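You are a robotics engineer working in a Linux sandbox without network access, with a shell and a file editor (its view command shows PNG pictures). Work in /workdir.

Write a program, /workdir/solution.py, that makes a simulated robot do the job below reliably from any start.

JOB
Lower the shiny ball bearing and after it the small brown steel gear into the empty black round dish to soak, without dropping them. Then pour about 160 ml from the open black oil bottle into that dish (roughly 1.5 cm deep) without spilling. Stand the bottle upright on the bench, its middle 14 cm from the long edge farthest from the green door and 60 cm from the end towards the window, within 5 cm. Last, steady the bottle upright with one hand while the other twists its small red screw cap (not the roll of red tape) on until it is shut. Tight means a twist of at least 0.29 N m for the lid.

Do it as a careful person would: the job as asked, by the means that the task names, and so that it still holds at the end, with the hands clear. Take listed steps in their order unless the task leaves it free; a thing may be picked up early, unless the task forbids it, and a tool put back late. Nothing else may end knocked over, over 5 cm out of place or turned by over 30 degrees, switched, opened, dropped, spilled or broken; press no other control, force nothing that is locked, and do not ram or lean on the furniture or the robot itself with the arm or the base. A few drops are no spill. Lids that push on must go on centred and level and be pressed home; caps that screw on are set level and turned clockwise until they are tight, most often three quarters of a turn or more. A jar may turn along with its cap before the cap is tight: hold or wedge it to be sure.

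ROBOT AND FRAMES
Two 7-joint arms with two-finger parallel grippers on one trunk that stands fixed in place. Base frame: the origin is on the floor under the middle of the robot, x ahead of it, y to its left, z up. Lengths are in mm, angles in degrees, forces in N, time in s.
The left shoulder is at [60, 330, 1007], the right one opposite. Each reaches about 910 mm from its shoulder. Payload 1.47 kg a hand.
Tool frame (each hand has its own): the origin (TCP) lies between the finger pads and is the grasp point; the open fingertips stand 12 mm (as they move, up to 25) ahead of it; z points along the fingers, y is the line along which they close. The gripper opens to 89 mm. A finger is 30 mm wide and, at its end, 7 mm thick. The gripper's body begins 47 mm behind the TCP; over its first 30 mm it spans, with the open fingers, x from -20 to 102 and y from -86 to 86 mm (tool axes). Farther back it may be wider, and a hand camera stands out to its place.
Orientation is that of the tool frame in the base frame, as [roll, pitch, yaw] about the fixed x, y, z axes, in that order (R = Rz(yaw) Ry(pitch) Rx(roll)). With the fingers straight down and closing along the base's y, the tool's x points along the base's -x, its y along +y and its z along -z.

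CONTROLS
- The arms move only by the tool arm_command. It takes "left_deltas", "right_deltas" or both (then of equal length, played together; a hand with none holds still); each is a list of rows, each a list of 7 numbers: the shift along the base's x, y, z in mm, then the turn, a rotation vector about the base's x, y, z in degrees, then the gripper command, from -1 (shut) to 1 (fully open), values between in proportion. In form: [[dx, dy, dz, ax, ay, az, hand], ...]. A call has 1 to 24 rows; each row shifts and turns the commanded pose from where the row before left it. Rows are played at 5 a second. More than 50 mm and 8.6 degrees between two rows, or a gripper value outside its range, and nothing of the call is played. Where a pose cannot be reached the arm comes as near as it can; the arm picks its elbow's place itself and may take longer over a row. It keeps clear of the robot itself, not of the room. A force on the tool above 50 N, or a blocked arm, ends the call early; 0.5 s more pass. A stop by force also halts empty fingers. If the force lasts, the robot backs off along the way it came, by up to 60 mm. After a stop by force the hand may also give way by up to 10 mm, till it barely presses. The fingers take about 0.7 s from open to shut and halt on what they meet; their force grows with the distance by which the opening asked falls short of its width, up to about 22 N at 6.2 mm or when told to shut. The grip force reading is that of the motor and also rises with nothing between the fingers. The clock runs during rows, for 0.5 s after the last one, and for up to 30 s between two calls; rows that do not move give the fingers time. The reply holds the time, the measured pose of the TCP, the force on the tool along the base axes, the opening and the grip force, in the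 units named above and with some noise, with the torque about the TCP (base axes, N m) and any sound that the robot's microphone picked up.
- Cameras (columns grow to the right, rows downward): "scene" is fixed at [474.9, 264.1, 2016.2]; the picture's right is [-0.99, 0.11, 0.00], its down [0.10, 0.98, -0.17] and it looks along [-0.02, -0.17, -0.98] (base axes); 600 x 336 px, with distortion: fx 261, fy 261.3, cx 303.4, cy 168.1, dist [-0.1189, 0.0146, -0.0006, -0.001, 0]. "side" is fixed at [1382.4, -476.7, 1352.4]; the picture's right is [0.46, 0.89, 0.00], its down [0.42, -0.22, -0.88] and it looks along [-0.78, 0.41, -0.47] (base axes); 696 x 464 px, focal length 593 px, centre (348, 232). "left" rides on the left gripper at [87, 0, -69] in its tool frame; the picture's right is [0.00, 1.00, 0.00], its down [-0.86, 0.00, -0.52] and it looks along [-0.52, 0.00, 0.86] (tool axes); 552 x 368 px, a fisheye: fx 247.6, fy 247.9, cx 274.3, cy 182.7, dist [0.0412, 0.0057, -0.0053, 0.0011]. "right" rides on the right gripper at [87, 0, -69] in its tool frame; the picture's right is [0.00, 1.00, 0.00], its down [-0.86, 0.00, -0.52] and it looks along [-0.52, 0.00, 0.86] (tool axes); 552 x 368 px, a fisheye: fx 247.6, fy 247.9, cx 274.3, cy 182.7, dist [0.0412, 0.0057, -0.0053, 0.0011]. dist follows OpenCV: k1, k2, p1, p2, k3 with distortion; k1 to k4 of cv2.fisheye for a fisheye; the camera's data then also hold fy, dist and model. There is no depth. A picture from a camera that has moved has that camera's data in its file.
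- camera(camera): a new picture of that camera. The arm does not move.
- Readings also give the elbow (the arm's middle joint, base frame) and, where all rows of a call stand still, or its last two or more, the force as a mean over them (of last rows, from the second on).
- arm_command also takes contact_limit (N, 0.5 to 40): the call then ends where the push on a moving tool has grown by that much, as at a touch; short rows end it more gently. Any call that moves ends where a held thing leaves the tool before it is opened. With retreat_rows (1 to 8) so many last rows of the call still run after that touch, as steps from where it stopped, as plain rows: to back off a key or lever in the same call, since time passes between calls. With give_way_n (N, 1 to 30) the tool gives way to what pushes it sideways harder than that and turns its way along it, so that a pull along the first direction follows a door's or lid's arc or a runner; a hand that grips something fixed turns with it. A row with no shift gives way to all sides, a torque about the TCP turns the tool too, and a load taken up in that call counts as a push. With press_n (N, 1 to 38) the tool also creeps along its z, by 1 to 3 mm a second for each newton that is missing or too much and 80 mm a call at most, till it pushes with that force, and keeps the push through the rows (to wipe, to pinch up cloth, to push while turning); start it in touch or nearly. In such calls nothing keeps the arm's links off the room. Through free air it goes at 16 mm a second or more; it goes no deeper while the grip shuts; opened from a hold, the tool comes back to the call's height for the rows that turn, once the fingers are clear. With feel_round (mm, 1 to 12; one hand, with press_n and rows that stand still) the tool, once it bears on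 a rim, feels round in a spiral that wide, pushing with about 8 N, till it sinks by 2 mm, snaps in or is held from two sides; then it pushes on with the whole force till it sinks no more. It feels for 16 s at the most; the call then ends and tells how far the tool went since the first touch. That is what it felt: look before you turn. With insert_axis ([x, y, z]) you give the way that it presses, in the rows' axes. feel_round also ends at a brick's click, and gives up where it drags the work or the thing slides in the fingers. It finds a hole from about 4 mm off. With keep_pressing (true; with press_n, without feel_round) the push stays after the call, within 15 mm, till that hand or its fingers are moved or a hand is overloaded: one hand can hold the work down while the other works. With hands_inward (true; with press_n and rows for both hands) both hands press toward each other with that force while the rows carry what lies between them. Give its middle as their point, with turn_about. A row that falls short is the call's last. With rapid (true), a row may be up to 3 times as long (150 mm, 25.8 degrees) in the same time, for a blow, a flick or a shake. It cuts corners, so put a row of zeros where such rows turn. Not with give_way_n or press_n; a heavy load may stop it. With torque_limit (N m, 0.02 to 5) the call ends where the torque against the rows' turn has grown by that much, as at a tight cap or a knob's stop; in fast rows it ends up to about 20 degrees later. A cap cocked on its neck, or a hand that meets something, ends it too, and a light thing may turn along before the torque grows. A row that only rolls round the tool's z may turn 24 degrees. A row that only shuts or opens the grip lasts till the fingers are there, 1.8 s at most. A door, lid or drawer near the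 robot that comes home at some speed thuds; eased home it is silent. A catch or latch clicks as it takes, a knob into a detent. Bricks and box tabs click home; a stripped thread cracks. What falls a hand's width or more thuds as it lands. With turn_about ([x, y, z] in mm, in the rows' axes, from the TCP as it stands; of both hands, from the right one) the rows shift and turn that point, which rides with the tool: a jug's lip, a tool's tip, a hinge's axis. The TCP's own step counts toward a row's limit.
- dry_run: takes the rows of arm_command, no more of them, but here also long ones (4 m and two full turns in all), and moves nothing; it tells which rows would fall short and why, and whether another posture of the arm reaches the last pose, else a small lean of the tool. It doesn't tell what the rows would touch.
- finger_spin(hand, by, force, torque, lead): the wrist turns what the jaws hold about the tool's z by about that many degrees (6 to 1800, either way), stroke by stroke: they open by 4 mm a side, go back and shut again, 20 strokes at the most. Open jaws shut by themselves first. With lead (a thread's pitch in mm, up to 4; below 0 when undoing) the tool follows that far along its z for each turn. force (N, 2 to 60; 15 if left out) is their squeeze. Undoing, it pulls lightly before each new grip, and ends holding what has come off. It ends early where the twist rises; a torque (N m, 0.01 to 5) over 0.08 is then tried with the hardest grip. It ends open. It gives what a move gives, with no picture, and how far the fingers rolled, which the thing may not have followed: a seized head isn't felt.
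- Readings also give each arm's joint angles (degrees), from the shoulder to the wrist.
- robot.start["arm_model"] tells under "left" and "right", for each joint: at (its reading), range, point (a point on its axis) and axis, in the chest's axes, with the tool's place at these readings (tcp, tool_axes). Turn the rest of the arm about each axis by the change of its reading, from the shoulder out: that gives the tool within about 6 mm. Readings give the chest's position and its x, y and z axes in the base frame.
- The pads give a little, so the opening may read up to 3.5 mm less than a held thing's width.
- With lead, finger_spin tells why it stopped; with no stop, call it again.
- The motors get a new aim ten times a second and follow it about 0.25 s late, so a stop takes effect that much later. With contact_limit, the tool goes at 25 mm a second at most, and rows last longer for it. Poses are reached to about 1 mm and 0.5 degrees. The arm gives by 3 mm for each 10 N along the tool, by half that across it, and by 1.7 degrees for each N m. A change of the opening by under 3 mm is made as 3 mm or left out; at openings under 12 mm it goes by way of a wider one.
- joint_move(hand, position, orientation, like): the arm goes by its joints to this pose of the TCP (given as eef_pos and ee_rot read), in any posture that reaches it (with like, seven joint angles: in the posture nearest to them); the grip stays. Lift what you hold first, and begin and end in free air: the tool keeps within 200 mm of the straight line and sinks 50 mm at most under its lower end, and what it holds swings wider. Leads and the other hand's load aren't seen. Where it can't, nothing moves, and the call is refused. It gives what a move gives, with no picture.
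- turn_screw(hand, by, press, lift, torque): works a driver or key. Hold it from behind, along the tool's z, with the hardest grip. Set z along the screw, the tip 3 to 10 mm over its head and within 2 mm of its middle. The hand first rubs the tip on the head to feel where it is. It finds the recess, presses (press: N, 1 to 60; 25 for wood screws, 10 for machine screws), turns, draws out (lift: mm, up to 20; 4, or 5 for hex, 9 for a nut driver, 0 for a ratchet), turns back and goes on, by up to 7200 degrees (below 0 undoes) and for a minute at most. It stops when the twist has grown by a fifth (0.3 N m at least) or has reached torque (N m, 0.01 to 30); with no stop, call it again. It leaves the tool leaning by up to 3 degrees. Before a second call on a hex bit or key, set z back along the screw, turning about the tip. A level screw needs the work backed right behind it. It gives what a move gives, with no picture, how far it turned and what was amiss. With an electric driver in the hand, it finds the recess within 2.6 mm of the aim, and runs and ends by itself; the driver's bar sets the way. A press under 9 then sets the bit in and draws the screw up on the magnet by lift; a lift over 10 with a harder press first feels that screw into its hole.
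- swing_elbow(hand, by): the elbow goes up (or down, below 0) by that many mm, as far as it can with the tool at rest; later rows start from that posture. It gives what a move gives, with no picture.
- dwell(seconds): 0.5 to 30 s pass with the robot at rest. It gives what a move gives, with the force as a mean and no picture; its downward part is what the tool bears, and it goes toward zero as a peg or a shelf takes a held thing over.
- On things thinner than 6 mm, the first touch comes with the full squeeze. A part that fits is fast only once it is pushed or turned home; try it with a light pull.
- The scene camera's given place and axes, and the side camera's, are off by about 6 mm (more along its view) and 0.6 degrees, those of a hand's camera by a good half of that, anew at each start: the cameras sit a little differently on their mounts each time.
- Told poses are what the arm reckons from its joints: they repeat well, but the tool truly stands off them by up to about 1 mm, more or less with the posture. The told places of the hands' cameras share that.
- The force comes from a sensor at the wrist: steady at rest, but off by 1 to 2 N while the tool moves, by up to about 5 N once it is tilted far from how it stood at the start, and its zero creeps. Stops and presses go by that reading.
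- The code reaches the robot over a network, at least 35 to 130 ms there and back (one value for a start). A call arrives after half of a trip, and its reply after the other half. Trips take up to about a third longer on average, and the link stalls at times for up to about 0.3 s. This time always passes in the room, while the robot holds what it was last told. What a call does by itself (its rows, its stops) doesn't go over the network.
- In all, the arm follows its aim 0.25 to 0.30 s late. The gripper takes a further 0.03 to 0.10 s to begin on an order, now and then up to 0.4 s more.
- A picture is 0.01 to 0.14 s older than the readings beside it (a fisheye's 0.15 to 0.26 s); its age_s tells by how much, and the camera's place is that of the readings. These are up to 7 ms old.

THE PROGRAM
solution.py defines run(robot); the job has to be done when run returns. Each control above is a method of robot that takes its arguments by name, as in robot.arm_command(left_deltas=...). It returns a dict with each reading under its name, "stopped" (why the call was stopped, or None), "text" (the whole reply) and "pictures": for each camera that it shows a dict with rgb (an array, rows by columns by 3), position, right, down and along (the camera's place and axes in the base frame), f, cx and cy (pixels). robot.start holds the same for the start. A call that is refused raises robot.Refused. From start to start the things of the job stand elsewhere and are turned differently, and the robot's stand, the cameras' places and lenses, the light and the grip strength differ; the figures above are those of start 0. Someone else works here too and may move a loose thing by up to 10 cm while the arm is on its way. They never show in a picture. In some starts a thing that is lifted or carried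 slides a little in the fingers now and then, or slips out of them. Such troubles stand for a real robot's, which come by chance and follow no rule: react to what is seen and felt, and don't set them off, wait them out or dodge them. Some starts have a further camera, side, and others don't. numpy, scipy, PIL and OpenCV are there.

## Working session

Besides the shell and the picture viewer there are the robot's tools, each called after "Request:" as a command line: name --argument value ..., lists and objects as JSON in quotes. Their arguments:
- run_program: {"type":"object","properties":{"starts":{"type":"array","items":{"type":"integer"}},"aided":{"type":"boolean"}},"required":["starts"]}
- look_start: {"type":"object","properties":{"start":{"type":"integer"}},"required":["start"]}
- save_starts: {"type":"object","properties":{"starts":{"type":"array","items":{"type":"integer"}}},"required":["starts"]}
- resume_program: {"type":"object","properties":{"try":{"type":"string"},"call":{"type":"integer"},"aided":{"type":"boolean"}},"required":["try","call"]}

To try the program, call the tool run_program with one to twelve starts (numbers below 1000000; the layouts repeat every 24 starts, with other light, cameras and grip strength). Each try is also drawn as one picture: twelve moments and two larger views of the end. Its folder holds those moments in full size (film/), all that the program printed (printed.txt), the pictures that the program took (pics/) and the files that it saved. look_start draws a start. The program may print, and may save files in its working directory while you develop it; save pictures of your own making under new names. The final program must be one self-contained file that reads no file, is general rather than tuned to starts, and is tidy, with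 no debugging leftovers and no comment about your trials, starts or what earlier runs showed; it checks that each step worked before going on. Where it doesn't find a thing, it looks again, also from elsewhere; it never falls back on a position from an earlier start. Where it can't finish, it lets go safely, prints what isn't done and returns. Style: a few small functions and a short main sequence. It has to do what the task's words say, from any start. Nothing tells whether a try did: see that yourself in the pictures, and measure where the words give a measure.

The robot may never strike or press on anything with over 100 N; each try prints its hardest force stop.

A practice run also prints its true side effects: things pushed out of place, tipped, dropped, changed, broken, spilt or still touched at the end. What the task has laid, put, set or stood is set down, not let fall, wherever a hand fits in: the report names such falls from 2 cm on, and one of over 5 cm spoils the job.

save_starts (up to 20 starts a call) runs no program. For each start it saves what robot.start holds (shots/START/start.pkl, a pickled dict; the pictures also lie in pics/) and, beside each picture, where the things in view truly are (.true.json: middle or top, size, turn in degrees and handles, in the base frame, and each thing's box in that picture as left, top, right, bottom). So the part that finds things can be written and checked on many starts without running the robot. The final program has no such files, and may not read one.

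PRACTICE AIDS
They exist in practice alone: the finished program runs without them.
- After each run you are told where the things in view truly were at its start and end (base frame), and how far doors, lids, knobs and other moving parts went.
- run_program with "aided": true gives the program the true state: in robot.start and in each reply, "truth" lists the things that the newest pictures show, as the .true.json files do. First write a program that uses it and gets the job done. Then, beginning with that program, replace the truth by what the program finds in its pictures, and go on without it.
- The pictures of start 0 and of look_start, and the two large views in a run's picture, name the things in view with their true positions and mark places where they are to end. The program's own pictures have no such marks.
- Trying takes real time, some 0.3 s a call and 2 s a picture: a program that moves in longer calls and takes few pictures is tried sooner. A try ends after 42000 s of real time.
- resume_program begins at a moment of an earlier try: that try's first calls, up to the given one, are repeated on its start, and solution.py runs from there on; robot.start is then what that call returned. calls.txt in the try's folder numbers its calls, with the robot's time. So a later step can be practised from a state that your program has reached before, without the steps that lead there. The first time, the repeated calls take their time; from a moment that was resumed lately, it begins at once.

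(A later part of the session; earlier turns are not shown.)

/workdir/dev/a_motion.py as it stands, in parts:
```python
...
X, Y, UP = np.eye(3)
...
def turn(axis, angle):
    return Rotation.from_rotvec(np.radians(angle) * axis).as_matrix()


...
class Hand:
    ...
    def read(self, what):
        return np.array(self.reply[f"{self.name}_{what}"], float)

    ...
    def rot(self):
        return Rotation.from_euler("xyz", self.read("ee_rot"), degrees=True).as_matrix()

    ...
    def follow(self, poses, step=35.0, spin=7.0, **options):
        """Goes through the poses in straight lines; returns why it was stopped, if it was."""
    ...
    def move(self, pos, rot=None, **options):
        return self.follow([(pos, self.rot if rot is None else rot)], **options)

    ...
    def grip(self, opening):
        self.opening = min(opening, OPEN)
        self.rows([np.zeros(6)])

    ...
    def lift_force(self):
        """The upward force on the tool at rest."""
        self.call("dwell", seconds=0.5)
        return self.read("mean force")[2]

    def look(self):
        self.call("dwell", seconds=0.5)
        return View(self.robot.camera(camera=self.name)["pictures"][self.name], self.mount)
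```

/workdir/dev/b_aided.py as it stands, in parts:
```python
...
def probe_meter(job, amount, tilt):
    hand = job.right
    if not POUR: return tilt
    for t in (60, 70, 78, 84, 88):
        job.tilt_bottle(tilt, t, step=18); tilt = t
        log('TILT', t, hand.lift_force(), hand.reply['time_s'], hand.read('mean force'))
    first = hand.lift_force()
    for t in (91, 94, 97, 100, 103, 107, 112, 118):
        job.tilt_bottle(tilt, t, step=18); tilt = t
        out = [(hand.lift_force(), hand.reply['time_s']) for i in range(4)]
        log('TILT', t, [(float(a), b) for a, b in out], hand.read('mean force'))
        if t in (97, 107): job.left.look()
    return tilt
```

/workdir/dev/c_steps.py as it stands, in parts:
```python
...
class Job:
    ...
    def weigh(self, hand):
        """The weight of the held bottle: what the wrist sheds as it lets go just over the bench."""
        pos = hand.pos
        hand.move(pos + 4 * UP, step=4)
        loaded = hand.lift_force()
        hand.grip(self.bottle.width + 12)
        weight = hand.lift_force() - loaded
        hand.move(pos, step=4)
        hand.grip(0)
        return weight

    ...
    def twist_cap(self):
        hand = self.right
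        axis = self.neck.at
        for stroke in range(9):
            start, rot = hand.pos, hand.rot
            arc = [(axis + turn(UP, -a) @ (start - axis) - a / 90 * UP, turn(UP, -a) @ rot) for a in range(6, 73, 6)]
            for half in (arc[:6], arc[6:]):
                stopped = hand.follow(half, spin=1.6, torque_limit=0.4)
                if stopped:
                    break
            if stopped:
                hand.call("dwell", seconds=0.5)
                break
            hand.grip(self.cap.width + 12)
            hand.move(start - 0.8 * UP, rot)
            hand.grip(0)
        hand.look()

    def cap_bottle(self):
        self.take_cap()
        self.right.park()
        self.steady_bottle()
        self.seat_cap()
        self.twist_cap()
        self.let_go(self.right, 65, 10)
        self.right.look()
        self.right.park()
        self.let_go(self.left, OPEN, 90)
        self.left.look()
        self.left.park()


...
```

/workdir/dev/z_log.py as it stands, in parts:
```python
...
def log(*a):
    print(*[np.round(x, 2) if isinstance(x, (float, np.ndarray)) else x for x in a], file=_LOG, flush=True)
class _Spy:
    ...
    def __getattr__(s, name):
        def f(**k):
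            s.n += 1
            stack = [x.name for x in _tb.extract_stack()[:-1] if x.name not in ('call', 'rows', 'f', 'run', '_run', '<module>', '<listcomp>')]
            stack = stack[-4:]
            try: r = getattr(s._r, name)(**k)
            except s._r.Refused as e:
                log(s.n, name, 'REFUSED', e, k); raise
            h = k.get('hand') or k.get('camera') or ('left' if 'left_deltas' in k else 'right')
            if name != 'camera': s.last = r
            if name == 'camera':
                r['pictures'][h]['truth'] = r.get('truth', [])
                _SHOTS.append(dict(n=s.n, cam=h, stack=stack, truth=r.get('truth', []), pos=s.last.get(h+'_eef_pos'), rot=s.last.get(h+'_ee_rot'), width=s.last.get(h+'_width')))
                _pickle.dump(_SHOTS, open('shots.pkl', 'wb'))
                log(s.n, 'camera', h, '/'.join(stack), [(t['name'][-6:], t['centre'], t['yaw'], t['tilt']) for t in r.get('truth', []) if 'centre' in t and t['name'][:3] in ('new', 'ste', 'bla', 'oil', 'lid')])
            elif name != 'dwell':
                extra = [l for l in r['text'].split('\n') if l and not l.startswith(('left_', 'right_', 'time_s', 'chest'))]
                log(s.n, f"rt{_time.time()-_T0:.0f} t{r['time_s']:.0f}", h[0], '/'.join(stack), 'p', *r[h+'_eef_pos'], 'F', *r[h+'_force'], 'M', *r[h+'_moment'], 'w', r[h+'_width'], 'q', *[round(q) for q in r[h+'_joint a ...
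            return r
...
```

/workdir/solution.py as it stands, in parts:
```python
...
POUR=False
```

```bash
cd /workdir; cut -c1-210 runs/009_start14/log.txt | grep -v camera | sed -n 1,200p | awk 'NR>14' | sed -e 's/ M [-0-9. ]* w/ w/' | cut -c1-170 | head -75
```

```text
31 rt59 t41 r pick/calibrate/travel/follow p 686.2 -298.6 892.0 F -0.2 0.2 -0.1 w 53.9 q 5 22 -2 108 1 30 -1 right joints allow a turn about the tool's z of: [210.0, -210
34 rt65 t44 r pick/calibrate/travel/follow p 686.8 -298.3 890.4 F -0.2 0.5 -0.6 w 53.9 q 14 23 -12 108 9 30 49 right joints allow a turn about the tool's z of: [160.0, -2
37 rt69 t46 r pick/calibrate/travel/follow p 712.0 -297.4 827.3 F -0.1 0.1 0.2 w 53.9 q 12 33 -10 103 12 24 47 right joints allow a turn about the tool's z of: [160.0, -2
40 rt77 t51 r pick/calibrate/travel/follow p 711.3 -296.7 825.6 F 0.4 0.2 -0.3 w 53.9 q -8 34 12 103 -15 25 -44 right joints allow a turn about the tool's z of: [260.0, -
43 rt81 t53 r pick/calibrate/travel/follow p 686.2 -298.9 890.8 F -0.1 0.1 -0.2 w 53.9 q -12 23 16 108 -11 31 -48 right joints allow a turn about the tool's z of: [270.0,
46 rt89 t59 r lower_part/pick/travel/follow p 730.8 -295.2 830.2 F -0.2 0.5 -0.3 w 53.9 q 5 36 -4 117 -7 -19 8 right joints allow a turn about the tool's z of: [320.0, -3
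49 rt93 t61 r _run_code/lower_part/pick/follow p 730.2 -296.9 794.0 F 0.0 0.1 -0.3 w 53.9 q 6 41 -4 115 -6 -23 8 right joints allow a turn about the tool's z of: [310.0, 
50 rt96 t63 r pick/touch/move/follow p 731.0 -295.9 780.1 F 0.1 0.6 -0.3 w 53.9 q 6 44 -5 114 -6 -24 8 right joints allow a turn about the tool's z of: [310.0, -310.0]
51 rt99 t64 r _run_code/lower_part/pick/grip p 730.9 -295.9 779.7 F -0.1 0.2 -0.3 w 31.9 q 6 44 -5 114 -6 -24 8 right joints allow a turn about the tool's z of: [310.0, -
52 rt102 t66 r lower_part/pick/move/follow p 730.6 -295.4 839.3 F -0.1 0.1 -0.6 w 31.9 q 5 34 -4 117 -7 -18 8 right joints allow a turn about the tool's z of: [320.0, -32
53 rt108 t68 r lower_part/carry_to_dish/move/follow p 905.7 -140.3 841.3 F 0.0 0.1 -1.1 w 31.9 q 11 73 3 43 -6 18 3 right joints allow a turn about the tool's z of: [190.
56 rt113 t70 r carry_to_dish/put/move/follow p 905.6 -141.0 841.6 F -0.1 0.4 -0.9 w 31.9 q 11 73 3 44 -6 17 3 right joints allow a turn about the tool's z of: [200.0, -20
57 rt118 t72 r carry_to_dish/put/move/follow p 905.4 -141.1 803.5 F -0.3 0.4 -0.6 w 31.9 q 11 78 3 40 -6 16 3 right joints allow a turn about the tool's z of: [190.0, -19
58 rt123 t75 r put/touch/move/follow p 905.6 -141.1 783.7 F 0.0 0.6 -0.1 w 31.9 q 11 83 3 35 -6 16 2 right joints allow a turn about the tool's z of: [190.0, -190.0] stop
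61 rt128 t77 r lower_part/carry_to_dish/let_go/grip p 905.6 -141.2 783.5 F -0.3 0.5 -0.4 w 38.8 q 11 83 3 35 -6 16 2 right joints allow a turn about the tool's z of: [190
62 rt130 t78 r carry_to_dish/let_go/move/follow p 891.4 -144.8 797.4 F 0.3 0.3 -0.9 w 38.8 q 11 73 3 52 -6 10 4 right joints allow a turn about the tool's z of: [200.0, -
63 rt131 t80 r carry_to_dish/let_go/move/follow p 891.0 -144.2 852.1 F -0.5 0.0 -0.4 w 38.8 q 11 66 3 56 -6 13 4 right joints allow a turn about the tool's z of: [200.0, 
66 rt135 t82 l lower_part/pick/park/jump p 560.0 470.0 1079.7 F -0.4 0.2 0.4 w 88.7 q -13 4 -3 95 0 76 -1
67 rt136 t82 r _run_code/lower_part/pick/grip p 891.2 -144.2 852.5 F -0.5 0.2 -0.4 w 63.9 q 11 66 3 56 -6 13 4 right joints allow a turn about the tool's z of: [200.0, -2
68 rt142 t87 r lower_part/pick/travel/follow p 636.3 -286.2 830.2 F -0.1 0.9 -0.4 w 63.9 q 3 20 1 130 -2 0 2 right joints allow a turn about the tool's z of: [230.0, -230
71 rt146 t90 r _run_code/lower_part/pick/follow p 634.8 -286.5 796.4 F -0.2 0.5 0.2 w 63.9 q 5 25 -1 130 -3 -4 2 right joints allow a turn about the tool's z of: [230.0, 
72 rt148 t92 r pick/touch/move/follow p 636.3 -285.6 779.2 F 0.0 0.1 -0.1 w 63.9 q 5 28 -1 129 -3 -7 3 right joints allow a turn about the tool's z of: [240.0, -240.0]
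73 rt151 t93 r _run_code/lower_part/pick/grip p 636.1 -285.8 779.2 F -0.3 0.2 -0.2 w 41.9 q 5 28 -1 129 -3 -7 3 right joints allow a turn about the tool's z of: [240.0, -
74 rt154 t95 r lower_part/pick/move/follow p 636.0 -285.5 839.9 F 0.1 0.2 -1.6 w 41.9 q 3 19 1 130 -2 1 2 right joints allow a turn about the tool's z of: [230.0, -230.0]
75 rt160 t98 r lower_part/carry_to_dish/move/follow p 871.5 -149.5 839.7 F -0.1 0.2 -1.3 w 41.9 q 11 70 3 39 -3 41 0 right joints allow a turn about the tool's z of: [190
78 rt164 t100 r carry_to_dish/put/move/follow p 871.4 -148.4 840.0 F 0.0 0.0 -1.5 w 41.9 q 12 70 3 39 -3 41 1 right joints allow a turn about the tool's z of: [180.0, -19
79 rt168 t102 r carry_to_dish/put/move/follow p 871.4 -148.4 804.1 F 0.2 0.1 -1.4 w 41.9 q 12 74 2 38 -3 38 1 right joints allow a turn about the tool's z of: [190.0, -19
80 rt172 t105 r put/touch/move/follow p 871.6 -149.0 783.4 F 0.3 0.3 -0.2 w 41.9 q 12 77 2 37 -3 37 1 right joints allow a turn about the tool's z of: [180.0, -190.0] sto
83 rt177 t107 r lower_part/carry_to_dish/let_go/grip p 871.5 -148.8 783.3 F -0.1 0.4 0.0 w 48.7 q 12 77 3 37 -3 37 1 right joints allow a turn about the tool's z of: [180
84 rt178 t108 r carry_to_dish/let_go/move/follow p 861.7 -150.6 801.4 F 0.3 0.3 -0.6 w 48.7 q 11 69 2 48 -3 33 1 right joints allow a turn about the tool's z of: [190.0, 
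85 rt179 t109 r carry_to_dish/let_go/move/follow p 861.2 -150.6 856.1 F -0.1 0.3 -0.7 w 48.7 q 11 64 3 49 -3 38 1 right joints allow a turn about the tool's z of: [190.0,
88 rt184 t112 r shift_bottle/park/move/follow p 832.2 -157.6 1059.8 F 0.1 0.1 -0.4 w 48.7 q 11 52 3 37 -3 62 1 right joints allow a turn about the tool's z of: [180.0, -1
89 rt187 t115 r take_bottle/shift_bottle/park/jump p 560.3 -469.3 1079.6 F -0.3 0.6 -0.4 w 48.7 q -9 4 -7 96 0 76 -1
90 rt188 t116 l pour_oil/take_bottle/shift_bottle/grip p 560.0 470.0 1079.7 F -0.5 -0.4 0.0 w 71.9 q -13 4 -3 95 0 76 -1 left joints allow a turn about the tool's z of: [
91 rt193 t120 l take_bottle/shift_bottle/travel/follow p 630.1 -8.8 1023.3 F 0.0 -0.1 -0.3 w 71.9 q 24 48 19 38 -14 95 -34 left joints allow a turn about the tool's z of:
94 rt196 t122 l take_bottle/shift_bottle/move/follow p 630.0 -8.6 1007.4 F -0.4 0.3 0.0 w 71.9 q 22 46 19 45 -14 90 -33 left joints allow a turn about the tool's z of: [1
95 rt201 t125 l shift_bottle/touch/move/follow p 629.8 -8.8 978.4 F -0.1 0.0 0.0 w 71.9 q 21 45 19 52 -13 85 -32 left joints allow a turn about the tool's z of: [150.0, -
96 rt204 t127 l pour_oil/take_bottle/shift_bottle/grip p 629.9 -8.8 978.5 F -0.4 -0.1 0.1 w 33.2 q 21 45 19 52 -13 85 -32 left joints allow a turn about the tool's z of: 
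97 rt217 t132 l pour_oil/take_bottle/shift_bottle/follow p 676.8 104.9 994.7 F -0.6 -0.1 -2.9 w 33.2 q 18 41 4 53 -3 85 39 left joints allow a turn about the tool's z of:
98 rt218 t133 l pour_oil/take_bottle/shift_bottle/follow p 676.9 104.5 992.9 F -0.2 0.0 -2.6 w 33.2 q 18 41 4 54 -3 85 39 left joints allow a turn about the tool's z of: 
99 rt224 t135 l shift_bottle/touch/move/follow p 675.9 106.1 978.8 F 0.0 -0.1 -1.4 w 33.2 q 18 40 4 58 -3 82 39 left joints allow a turn about the tool's z of: [230.0, -1
100 rt226 t136 l take_bottle/shift_bottle/let_go/grip p 675.1 105.3 978.8 F -0.3 0.3 0.1 w 71.6 q 18 40 4 58 -3 82 39 left joints allow a turn about the tool's z of: [230
101 rt228 t137 l shift_bottle/let_go/move/follow p 675.4 105.3 983.5 F 0.0 0.2 0.1 w 71.6 q 18 40 4 57 -3 83 39 left joints allow a turn about the tool's z of: [230.0, -1
102 rt231 t139 l shift_bottle/let_go/move/follow p 675.2 104.9 1038.4 F -0.1 -0.2 0.3 w 71.9 q 19 45 4 40 -3 95 39 left joints allow a turn about the tool's z of: [220.0,
105 rt237 t142 l pour_oil/take_bottle/park/jump p 559.5 470.4 1080.1 F 0.0 0.2 0.2 w 71.6 q -11 4 -5 95 0 76 -1
106 rt240 t144 r pour_oil/take_bottle/body_grasp/grip p 560.3 -470.4 1079.6 F 0.2 -0.2 -0.2 w 88.7 q -9 4 -7 95 0 76 -1 right joints allow a turn about the tool's z of: [
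107 rt246 t146 r pour_oil/take_bottle/body_grasp/jump p 583.5 43.0 1060.3 F 0.0 0.1 -0.5 w 88.7 q 17 14 22 130 7 -38 -10
108 rt250 t149 r take_bottle/body_grasp/move/follow p 584.0 42.5 882.4 F 0.2 0.3 -0.7 w 88.7 q 19 44 20 125 3 -63 -15 right joints allow a turn about the tool's z of: [29
111 rt255 t151 r take_bottle/body_grasp/move/follow p 607.5 59.8 875.0 F 0.1 0.2 -0.5 w 88.7 q 20 48 20 118 3 -60 -16 right joints allow a turn about the tool's z of: [29
114 rt265 t155 r take_bottle/body_grasp/move/follow p 659.5 94.8 858.3 F -0.3 0.4 -0.1 w 88.7 q 23 57 18 102 3 -52 -17 right joints allow a turn about the tool's z of: [3
115 rt269 t157 r pour_oil/take_bottle/body_grasp/grip p 659.5 94.4 858.4 F -0.2 -0.1 2.2 w 56.1 q 22 57 18 102 2 -52 -17 right joints allow a turn about the tool's z of: 
116 rt272 t158 r pour_oil/weigh/move/follow p 659.0 94.6 859.2 F -0.1 0.5 -3.2 w 56.1 q 23 56 18 102 3 -52 -17 right joints allow a turn about the tool's z of: [300.0, -3
118 rt277 t160 r _run_code/pour_oil/weigh/grip p 659.4 94.8 862.3 F -0.1 0.3 -0.7 w 68.8 q 23 56 18 102 3 -52 -17 right joints allow a turn about the tool's z of: [300.0,
120 rt282 t162 r pour_oil/weigh/move/follow p 659.8 94.9 858.9 F -0.1 0.2 -0.5 w 68.8 q 23 57 18 102 3 -52 -17 right joints allow a turn about the tool's z of: [300.0, -3
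121 rt286 t163 r _run_code/pour_oil/weigh/grip p 659.9 94.4 858.7 F 1.1 -0.5 2.2 w 56.1 q 23 57 18 102 3 -52 -17 right joints allow a turn about the tool's z of: [300.0, 
122 rt303 t169 r _run_code/pour_oil/pour/follow p 876.2 -185.9 919.5 F 0.0 1.0 -2.6 w 56.1 q -30 86 68 67 -70 -4 -7 right joints allow a turn about the tool's z of: [310.
123 rt311 t171 r pour_oil/pour/tilt_bottle/follow p 886.6 -263.5 924.7 F 0.5 0.4 -3.4 w 56.1 q -24 64 39 65 -89 4 0 right joints allow a turn about the tool's z of: [170.
124 rt321 t175 l pour/watch_dish/move/follow p 761.2 85.0 1050.2 F -0.7 -0.1 1.2 w 71.6 q -4 35 24 74 27 45 -63 left joints allow a turn about the tool's z of: [140.0, -2
127 rt334 t179 r pour_oil/pour/tilt_bottle/follow p 877.1 -186.4 920.6 F 0.2 0.4 -3.6 w 56.1 q -30 84 64 67 -66 -6 -8 right joints allow a turn about the tool's z of: [31
128 rt342 t182 l pour_oil/pour/park/jump p 560.6 468.8 1080.0 F -0.8 0.0 0.2 w 71.6 q -12 4 -4 95 0 76 -1
129 rt357 t187 r _run_code/pour_oil/set_down/follow p 659.2 94.8 873.0 F -0.3 0.2 -3.5 w 56.1 q 25 54 16 103 3 -51 -14 right joints allow a turn about the tool's z of: [3
130 rt363 t190 r set_down/touch/move/follow p 659.8 94.6 858.8 F 0.7 0.5 -1.0 w 56.1 q 25 56 15 102 2 -52 -14 right joints allow a turn about the tool's z of: [300.0, -30
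131 rt366 t191 r pour_oil/weigh/move/follow p 658.8 94.6 862.4 F -0.4 0.2 -3.2 w 56.1 q 25 56 15 102 2 -52 -14 right joints allow a turn about the tool's z of: [300.0, -3
133 rt372 t193 r _run_code/pour_oil/weigh/grip p 659.1 94.5 862.9 F 0.2 0.3 -0.3 w 68.8 q 25 56 15 102 2 -52 -14 right joints allow a turn about the tool's z of: [300.0, 
135 rt376 t194 r pour_oil/weigh/move/follow p 660.6 95.0 859.8 F 0.0 0.1 -0.5 w 68.8 q 25 56 15 101 2 -52 -14 right joints allow a turn about the tool's z of: [300.0, -30
136 rt380 t196 r _run_code/pour_oil/weigh/grip p 660.3 94.4 859.1 F 0.5 0.3 -0.2 w 56.1 q 25 56 15 102 2 -52 -14 right joints allow a turn about the tool's z of: [300.0, 
WEIGHT 2.81 3.07 -0.26
137 rt387 t198 r _run_code/stand_bottle/set_down/follow p 667.5 -0.4 873.4 F 0.4 0.1 -3.2 w 56.1 q 38 56 10 95 53 -61 -30 right joints allow a turn about the tool's z of:
138 rt394 t201 r set_down/touch/move/follow p 668.6 -1.3 858.9 F -0.1 0.0 -0.8 w 56.1 q 38 58 10 94 52 -62 -28 right joints allow a turn about the tool's z of: [280.0, -3
139 rt396 t202 r _run_code/stand_bottle/let_go/grip p 668.6 -1.3 858.9 F 0.1 -0.1 -0.1 w 88.7 q 38 58 10 94 52 -62 -28 right joints allow a turn about the tool's z of: [2
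140 rt399 t204 r stand_bottle/let_go/move/follow p 580.9 -0.7 881.2 F 0.1 0.0 -0.1 w 88.7 q 41 48 14 112 55 -71 -24 right joints allow a turn about the tool's z of: [230.
141 rt401 t206 r stand_bottle/let_go/move/follow p 581.3 -1.3 936.6 F 0.1 0.1 -0.3 w 88.7 q 41 40 15 114 59 -68 -29 right joints allow a turn about the tool's z of: [230.
142 rt403 t207 r stand_bottle/park/move/follow p 581.1 -1.5 1059.2 F 0.6 -0.1 -0.1 w 88.7 q 41 25 17 110 72 -60 -48 right joints allow a turn about the tool's z of: [230.
143 rt408 t211 r _run_code/stand_bottle/park/jump p 559.9 -470.0 1080.2 F 0.2 -0.1 0.2 w 88.7 q -10 4 -6 96 0 76 -1
144 rt410 t212 l take_cap/pick/park/jump p 560.3 470.4 1079.8 F -0.4 0.4 0.1 w 71.6 q -12 4 -4 95 0 76 -1
```

```bash
cd /workdir; grep -v camera runs/009_start14/log.txt | tail -52 | sed -e 's/cap_bottle\///; s/\/follow//' | cut -c1-260
```

```text
140 rt399 t204 r stand_bottle/let_go/move p 580.9 -0.7 881.2 F 0.1 0.0 -0.1 M 0.0 -0.01 -0.03 w 88.7 q 41 48 14 112 55 -71 -24 right joints allow a turn about the tool's z of: [230.0, -350.0]
141 rt401 t206 r stand_bottle/let_go/move p 581.3 -1.3 936.6 F 0.1 0.1 -0.3 M 0.0 -0.05 -0.05 w 88.7 q 41 40 15 114 59 -68 -29 right joints allow a turn about the tool's z of: [230.0, -350.0]
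142 rt403 t207 r stand_bottle/park/move p 581.1 -1.5 1059.2 F 0.6 -0.1 -0.1 M 0.0 0.01 -0.01 w 88.7 q 41 25 17 110 72 -60 -48 right joints allow a turn about the tool's z of: [230.0, -130.0]
143 rt408 t211 r _run_code/stand_bottle/park/jump p 559.9 -470.0 1080.2 F 0.2 -0.1 0.2 M 0.0 0.03 -0.01 w 88.7 q -10 4 -6 96 0 76 -1
144 rt410 t212 l take_cap/pick/park/jump p 560.3 470.4 1079.8 F -0.4 0.4 0.1 M -0.06 -0.06 -0.01 w 71.6 q -12 4 -4 95 0 76 -1
145 rt411 t213 r take_cap/pick/grip p 560.1 -469.6 1080.3 F 0.1 -0.1 0.0 M 0.0 0.01 0.0 w 62.0 q -10 4 -6 95 1 76 -1 right joints allow a turn about the tool's z of: [170.0, -170.0]
146 rt417 t217 r take_cap/pick/travel p 646.7 -151.6 828.9 F 0.2 0.2 0.0 M -0.02 0.02 -0.01 w 62.0 q 6 27 11 114 -12 20 9 right joints allow a turn about the tool's z of: [210.0, -220.0]
149 rt421 t219 r take_cap/pick p 645.1 -151.2 806.6 F 0.2 -0.2 -0.1 M 0.03 0.03 0.01 w 62.0 q 7 29 10 114 -13 18 9 right joints allow a turn about the tool's z of: [220.0, -220.0]
150 rt425 t222 r pick/touch/move p 645.9 -151.4 778.5 F 0.2 -0.2 0.1 M 0.02 0.03 0.01 w 62.0 q 8 33 8 113 -14 14 10 right joints allow a turn about the tool's z of: [220.0, -220.0]
151 rt429 t224 r take_cap/pick/grip p 645.5 -151.2 778.8 F -0.1 -0.1 0.0 M 0.01 -0.02 -0.01 w 39.1 q 8 33 8 114 -14 14 10 right joints allow a turn about the tool's z of: [220.0, -220.0]
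152 rt433 t225 r take_cap/pick/move p 645.0 -151.7 838.5 F -0.1 0.0 0.0 M -0.02 -0.01 -0.01 w 39.1 q 6 26 11 114 -11 22 8 right joints allow a turn about the tool's z of: [210.0, -210.0]
153 rt438 t227 r park/move p 645.3 -151.2 1058.8 F 0.2 0.0 -0.1 M 0.01 0.01 -0.01 w 39.1 q 3 11 15 95 -4 54 2 right joints allow a turn about the tool's z of: [170.0, -180.0]
154 rt441 t229 r _run_code/park/jump p 559.6 -470.5 1080.3 F 0.0 -0.1 -0.2 M 0.01 0.0 0.0 w 39.1 q -14 3 -1 96 0 76 -1
155 rt442 t230 l steady_bottle/body_grasp/grip p 559.9 469.8 1079.9 F -0.4 0.1 0.2 M -0.02 -0.05 -0.01 w 88.7 q -12 4 -4 95 0 76 -1 left joints allow a turn about the tool's z of: [170.0, -170.0]
156 rt450 t233 l steady_bottle/body_grasp/jump p 575.9 -0.1 1059.6 F 0.1 -0.4 0.0 M 0.05 0.02 0.07 w 88.7 q 15 34 51 108 64 -74 -56
157 rt455 t235 l steady_bottle/body_grasp/move p 576.6 -0.3 863.6 F 0.0 -0.7 0.5 M 0.04 0.08 0.1 w 88.7 q 23 59 37 108 46 -84 -35 left joints allow a turn about the tool's z of: [350.0, -220.0]
160 rt461 t238 l steady_bottle/body_grasp/move p 605.0 -1.0 854.5 F -0.8 -0.8 0.3 M 0.05 0.03 0.12 w 88.7 q 23 62 36 102 45 -81 -38 left joints allow a turn about the tool's z of: [350.0, -230.0]
163 rt471 t242 l steady_bottle/body_grasp/move p 668.0 -1.0 837.6 F -0.2 -0.4 0.6 M 0.04 0.09 0.07 w 88.7 q 24 68 32 88 43 -72 -42 left joints allow a turn about the tool's z of: [360.0, -270.0]
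164 rt476 t244 l steady_bottle/body_grasp/grip p 668.0 -0.7 837.6 F -0.2 -0.6 0.8 M 0.0 0.12 0.14 w 56.1 q 24 68 32 88 43 -73 -41 left joints allow a turn about the tool's z of: [360.0, -270.0]
165 rt489 t248 r seat_cap/travel p 666.6 -48.5 1066.8 F 0.5 -0.1 -0.2 M 0.03 0.06 0.02 w 39.1 q 7 29 20 69 4 68 -41 right joints allow a turn about the tool's z of: [230.0, -150.0]
168 rt496 t250 r seat_cap/move p 665.5 -48.9 1036.7 F 0.2 0.1 -0.5 M 0.0 0.02 0.01 w 39.1 q 6 28 20 75 4 63 -42 right joints allow a turn about the tool's z of: [230.0, -150.0]
171 rt504 t252 r seat_cap/move p 688.3 -4.5 1038.0 F 0.1 -0.3 -0.3 M 0.06 0.0 0.01 w 39.1 q 13 38 19 59 1 68 -38 right joints allow a turn about the tool's z of: [220.0, -150.0]
174 rt512 t254 r seat_cap/move p 688.4 -4.3 1007.0 F -0.1 -0.1 -0.4 M 0.02 -0.03 -0.01 w 39.1 q 12 38 19 65 1 63 -38 right joints allow a turn about the tool's z of: [230.0, -150.0]
175 rt517 t256 r seat_cap/touch/move p 688.1 -4.1 1001.7 F 0.1 -0.2 0.4 M 0.0 0.03 0.01 w 39.1 q 12 38 19 66 1 62 -38 right joints allow a turn about the tool's z of: [230.0, -150.0] stopped in row 6 (right hand): the force on the tool changed by as much as wa
SEAT short 20.59
176 rt554 t266 r _run_module_as_main/_run_code/seat_cap p 689.1 -5.9 986.6 F -0.7 0.3 0.4 M -0.02 -0.01 0.01 w 39.1 q 12 38 19 68 1 60 -39 right joints allow a turn about the tool's z of: [230.0, -150.0] the right tool went since the first touch: [1.1, -2.4, -
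179 rt577 t273 r _run_code/twist_cap p 686.8 -4.0 986.0 F 0.2 0.2 -0.2 M -0.02 0.02 0.03 w 39.1 q 22 33 7 76 -5 52 2 right joints allow a turn about the tool's z of: [190.0, -190.0]
180 rt598 t278 r _run_code/twist_cap p 684.5 -2.2 985.7 F 1.0 -1.3 -2.7 M -0.39 -0.07 0.04 w 39.1 q 34 36 -4 69 -12 60 44 right joints allow a turn about the tool's z of: [140.0, -230.0]
181 rt601 t279 r _run_code/twist_cap/grip p 684.1 -1.3 986.4 F 0.0 0.3 -0.1 M -0.05 0.0 -0.01 w 52.4 q 34 36 -4 69 -11 59 44 right joints allow a turn about the tool's z of: [140.0, -230.0]
182 rt608 t282 r twist_cap/move p 689.6 -6.8 985.3 F 0.2 -0.1 -0.5 M 0.02 0.02 0.01 w 52.4 q 11 38 19 68 1 60 -39 right joints allow a turn about the tool's z of: [230.0, -150.0]
183 rt613 t283 r _run_code/twist_cap/grip p 688.8 -6.4 985.5 F -0.6 0.6 0.5 M 0.04 0.03 0.03 w 39.1 q 11 38 19 68 1 59 -39 right joints allow a turn about the tool's z of: [230.0, -150.0]
184 rt635 t288 r _run_code/twist_cap p 686.0 -4.5 984.9 F 0.9 0.6 0.0 M 0.04 -0.05 0.03 w 39.1 q 22 32 8 77 -5 51 2 right joints allow a turn about the tool's z of: [190.0, -190.0]
185 rt657 t294 r _run_code/twist_cap p 683.9 -0.9 984.9 F 2.5 -0.6 0.0 M -0.03 -0.07 0.02 w 39.1 q 34 36 -4 70 -12 59 44 right joints allow a turn about the tool's z of: [140.0, -230.0]
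186 rt660 t295 r _run_code/twist_cap/grip p 683.8 -0.7 984.8 F -0.2 -0.4 0.2 M 0.05 -0.01 0.02 w 52.1 q 34 36 -4 69 -12 60 44 right joints allow a turn about the tool's z of: [140.0, -230.0]
187 rt668 t298 r twist_cap/move p 688.5 -5.9 984.6 F -0.5 0.0 -0.3 M 0.01 -0.08 -0.02 w 52.1 q 11 38 19 68 1 60 -39 right joints allow a turn about the tool's z of: [230.0, -150.0]
188 rt673 t299 r _run_code/twist_cap/grip p 688.9 -5.9 985.1 F -0.2 0.0 0.1 M 0.01 -0.02 -0.01 w 39.1 q 11 38 19 68 1 60 -39 right joints allow a turn about the tool's z of: [230.0, -150.0]
189 rt692 t305 r _run_code/twist_cap p 686.8 -4.4 984.8 F 0.4 -0.4 0.1 M 0.08 -0.01 0.04 w 39.1 q 22 32 8 76 -4 51 2 right joints allow a turn about the tool's z of: [190.0, -190.0]
190 rt709 t310 r _run_code/twist_cap p 684.0 -0.6 984.5 F 2.3 -0.9 0.0 M 0.1 -0.2 0.05 w 39.7 q 34 35 -4 71 -12 58 44 right joints allow a turn about the tool's z of: [140.0, -230.0]
191 rt711 t311 r _run_code/twist_cap/grip p 683.4 -0.3 985.2 F 0.4 -0.2 -0.1 M 0.01 0.06 0.0 w 52.4 q 34 36 -4 70 -12 59 44 right joints allow a turn about the tool's z of: [140.0, -230.0]
192 rt718 t314 r twist_cap/move p 688.4 -5.8 983.6 F -0.1 -0.2 0.0 M 0.01 -0.03 0.0 w 52.4 q 11 38 20 68 1 60 -39 right joints allow a turn about the tool's z of: [230.0, -150.0]
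193 rt723 t316 r _run_code/twist_cap/grip p 688.6 -6.1 984.1 F -0.2 -0.3 0.1 M 0.03 0.0 0.0 w 39.7 q 11 38 20 68 1 60 -39 right joints allow a turn about the tool's z of: [230.0, -150.0]
194 rt741 t321 r _run_code/twist_cap p 686.4 -4.3 983.7 F 0.8 -0.4 0.0 M 0.07 0.05 0.23 w 39.7 q 22 32 8 76 -4 51 2 right joints allow a turn about the tool's z of: [190.0, -190.0]
195 rt761 t326 r _run_code/twist_cap p 683.8 -1.9 983.9 F 1.3 -0.3 -0.3 M 0.04 -0.01 0.04 w 39.7 q 29 33 1 76 -9 52 27 right joints allow a turn about the tool's z of: [160.0, -220.0] stopped in row 15 (right hand): the torque grew by the amount asked; the com
199 rt771 t329 r _run_code/let_go/grip p 683.9 -2.1 983.9 F 0.1 -0.2 -0.2 M 0.02 0.0 0.01 w 64.8 q 29 33 1 76 -9 52 27 right joints allow a turn about the tool's z of: [160.0, -220.0]
200 rt773 t330 r let_go/move p 679.8 -2.6 993.1 F 0.2 -0.1 0.3 M 0.0 0.04 0.02 w 64.8 q 29 31 1 76 -9 53 27 right joints allow a turn about the tool's z of: [160.0, -220.0]
201 rt777 t332 r let_go/move p 680.0 -2.3 1047.8 F -0.1 -0.1 -0.4 M 0.01 -0.02 0.0 w 64.8 q 29 32 1 67 -9 62 26 right joints allow a turn about the tool's z of: [160.0, -210.0]
204 rt788 t335 r _run_code/park/jump p 560.7 -469.4 1079.9 F -0.3 -0.1 -0.1 M 0.01 -0.04 0.01 w 64.8 q -13 4 -3 95 0 76 -1
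205 rt791 t336 l _run_code/let_go/grip p 667.8 -0.9 838.0 F -0.4 -0.2 0.6 M 0.03 0.09 0.02 w 88.7 q 23 67 32 90 41 -72 -40 left joints allow a turn about the tool's z of: [350.0, -270.0]
206 rt793 t338 l let_go/move p 580.5 -0.2 861.4 F 0.0 -0.2 0.2 M 0.02 0.04 0.02 w 88.7 q 22 59 37 108 45 -84 -35 left joints allow a turn about the tool's z of: [350.0, -220.0]
207 rt795 t340 l let_go/move p 580.5 -0.1 916.1 F -0.3 -0.1 0.4 M 0.02 0.06 0.01 w 88.7 q 21 51 40 111 50 -81 -39 left joints allow a turn about the tool's z of: [150.0, -230.0]
210 rt799 t342 l park/move p 580.7 -0.0 1060.3 F -0.2 0.3 0.1 M 0.02 0.01 -0.04 w 88.7 q 16 33 48 108 65 -71 -55 left joints allow a turn about the tool's z of: [120.0, -250.0]
211 rt804 t346 l _run_code/park/jump p 559.1 470.5 1079.8 F -0.5 0.7 0.4 M -0.09 -0.08 -0.03 w 88.7 q -14 4 -1 96 0 76 -1
```

View /workdir/runs/009_start14/film.png

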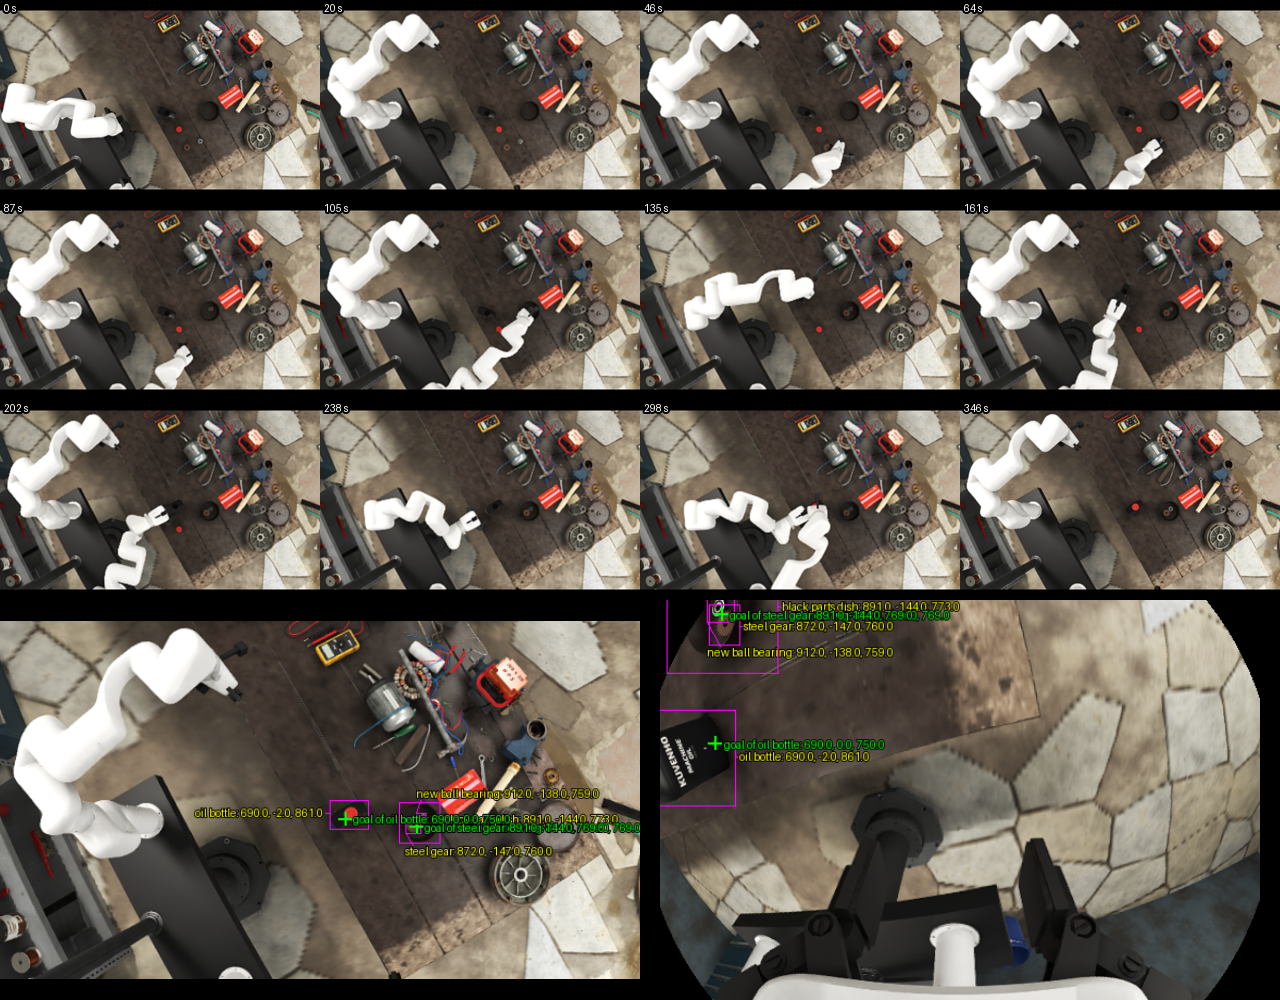

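```bash
cd /workdir; grep -h "torque grew\|first touch" runs/009_start14/log.txt | sed 's/.*joints allow[^]]*]//' ; python - <<'EOF'
s=open('dev/z_log.py').read()
s=s.replace("if l and not l.startswith(('left_', 'right_', 'time_s', 'chest'))]","if l and not l.startswith(('left_', 'right_', 'time_s', 'chest', 'right joints', 'left joints'))]")
s=s.replace("'<module>', '<listcomp>')]","'<module>', '<listcomp>', '_run_code', '_run_module_as_main', 'run_path', '_run_module_code', 'move', 'follow')]")
s=s.replace("stack = stack[-4:]","stack = stack[-3:]")
open('dev/z_log.py','w').write(s)
s=open('dev/c_steps.py').read()
s=s.replace('''        hand.move(pos + 4 * UP, step=4)
        loaded = hand.lift_force()
        hand.grip(self.bottle.width + 12)
        weight = hand.lift_force() - loaded
''','''        hand.move(pos + 12 * UP, step=4)
        hand.lift_force()
        log('W', hand.pos, hand.read('mean force'))
        hand.move(pos + 3.5 * UP, step=4)
        hand.lift_force()
        log('W', hand.pos, hand.read('mean force'))
        loaded = hand.lift_force()
        log('W', hand.pos, hand.read('mean force'))
        hand.grip(self.bottle.width + 12)
        weight = hand.lift_force() - loaded
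        log('W', hand.pos, hand.read('mean force'))
        hand.lift_force()
        log('W', hand.pos, hand.read('mean force'))
''')
a=s.index("            arc = [(axis"); b=s.index("    def cap_bottle")
s=s[:a]+'''            arc = [(axis + turn(UP, -a) @ (start - axis) - a / 90 * UP, turn(UP, -a) @ rot) for a in range(3, 73, 3)]
            stopped = hand.follow(arc, torque_limit=0.4)
            log('TWIST', np.degrees(np.arccos((np.trace(hand.rot @ rot.T) - 1) / 2)), stopped)
            if stopped:
                tight += 1
                if tight == 3:
                    break
            hand.grip(self.cap.width + 12)
            hand.move(start - 0.8 * UP * (not stopped), rot)
            hand.grip(0)
        hand.look()

'''+s[b:]
s=s.replace("        axis = self.neck.at\n","        axis, tight = self.neck.at, 0\n")
open('dev/c_steps.py','w').write(s)
s=open('dev/b_aided.py').read()
s=s.replace("if not POUR: return tilt","if [t for t in hand.robot.start['truth'] if t['name']=='oil bottle'][0]['centre'][0] not in POUR: return tilt")
open('dev/b_aided.py','w').write(s)
EOF
(cat dev/a_motion.py dev/b_aided.py dev/c_steps.py dev/z_log.py; echo "POUR=(568,700,656)") > solution.py
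```

```text
 the right tool went since the first touch: [1.1, -2.4, -15.2] stopped in row 3 (right hand): it sank and bears again, or is held from two sides; the commanded pose is now the measured one
 stopped in row 15 (right hand): the torque grew by the amount asked; the commanded pose is now the measured one
```

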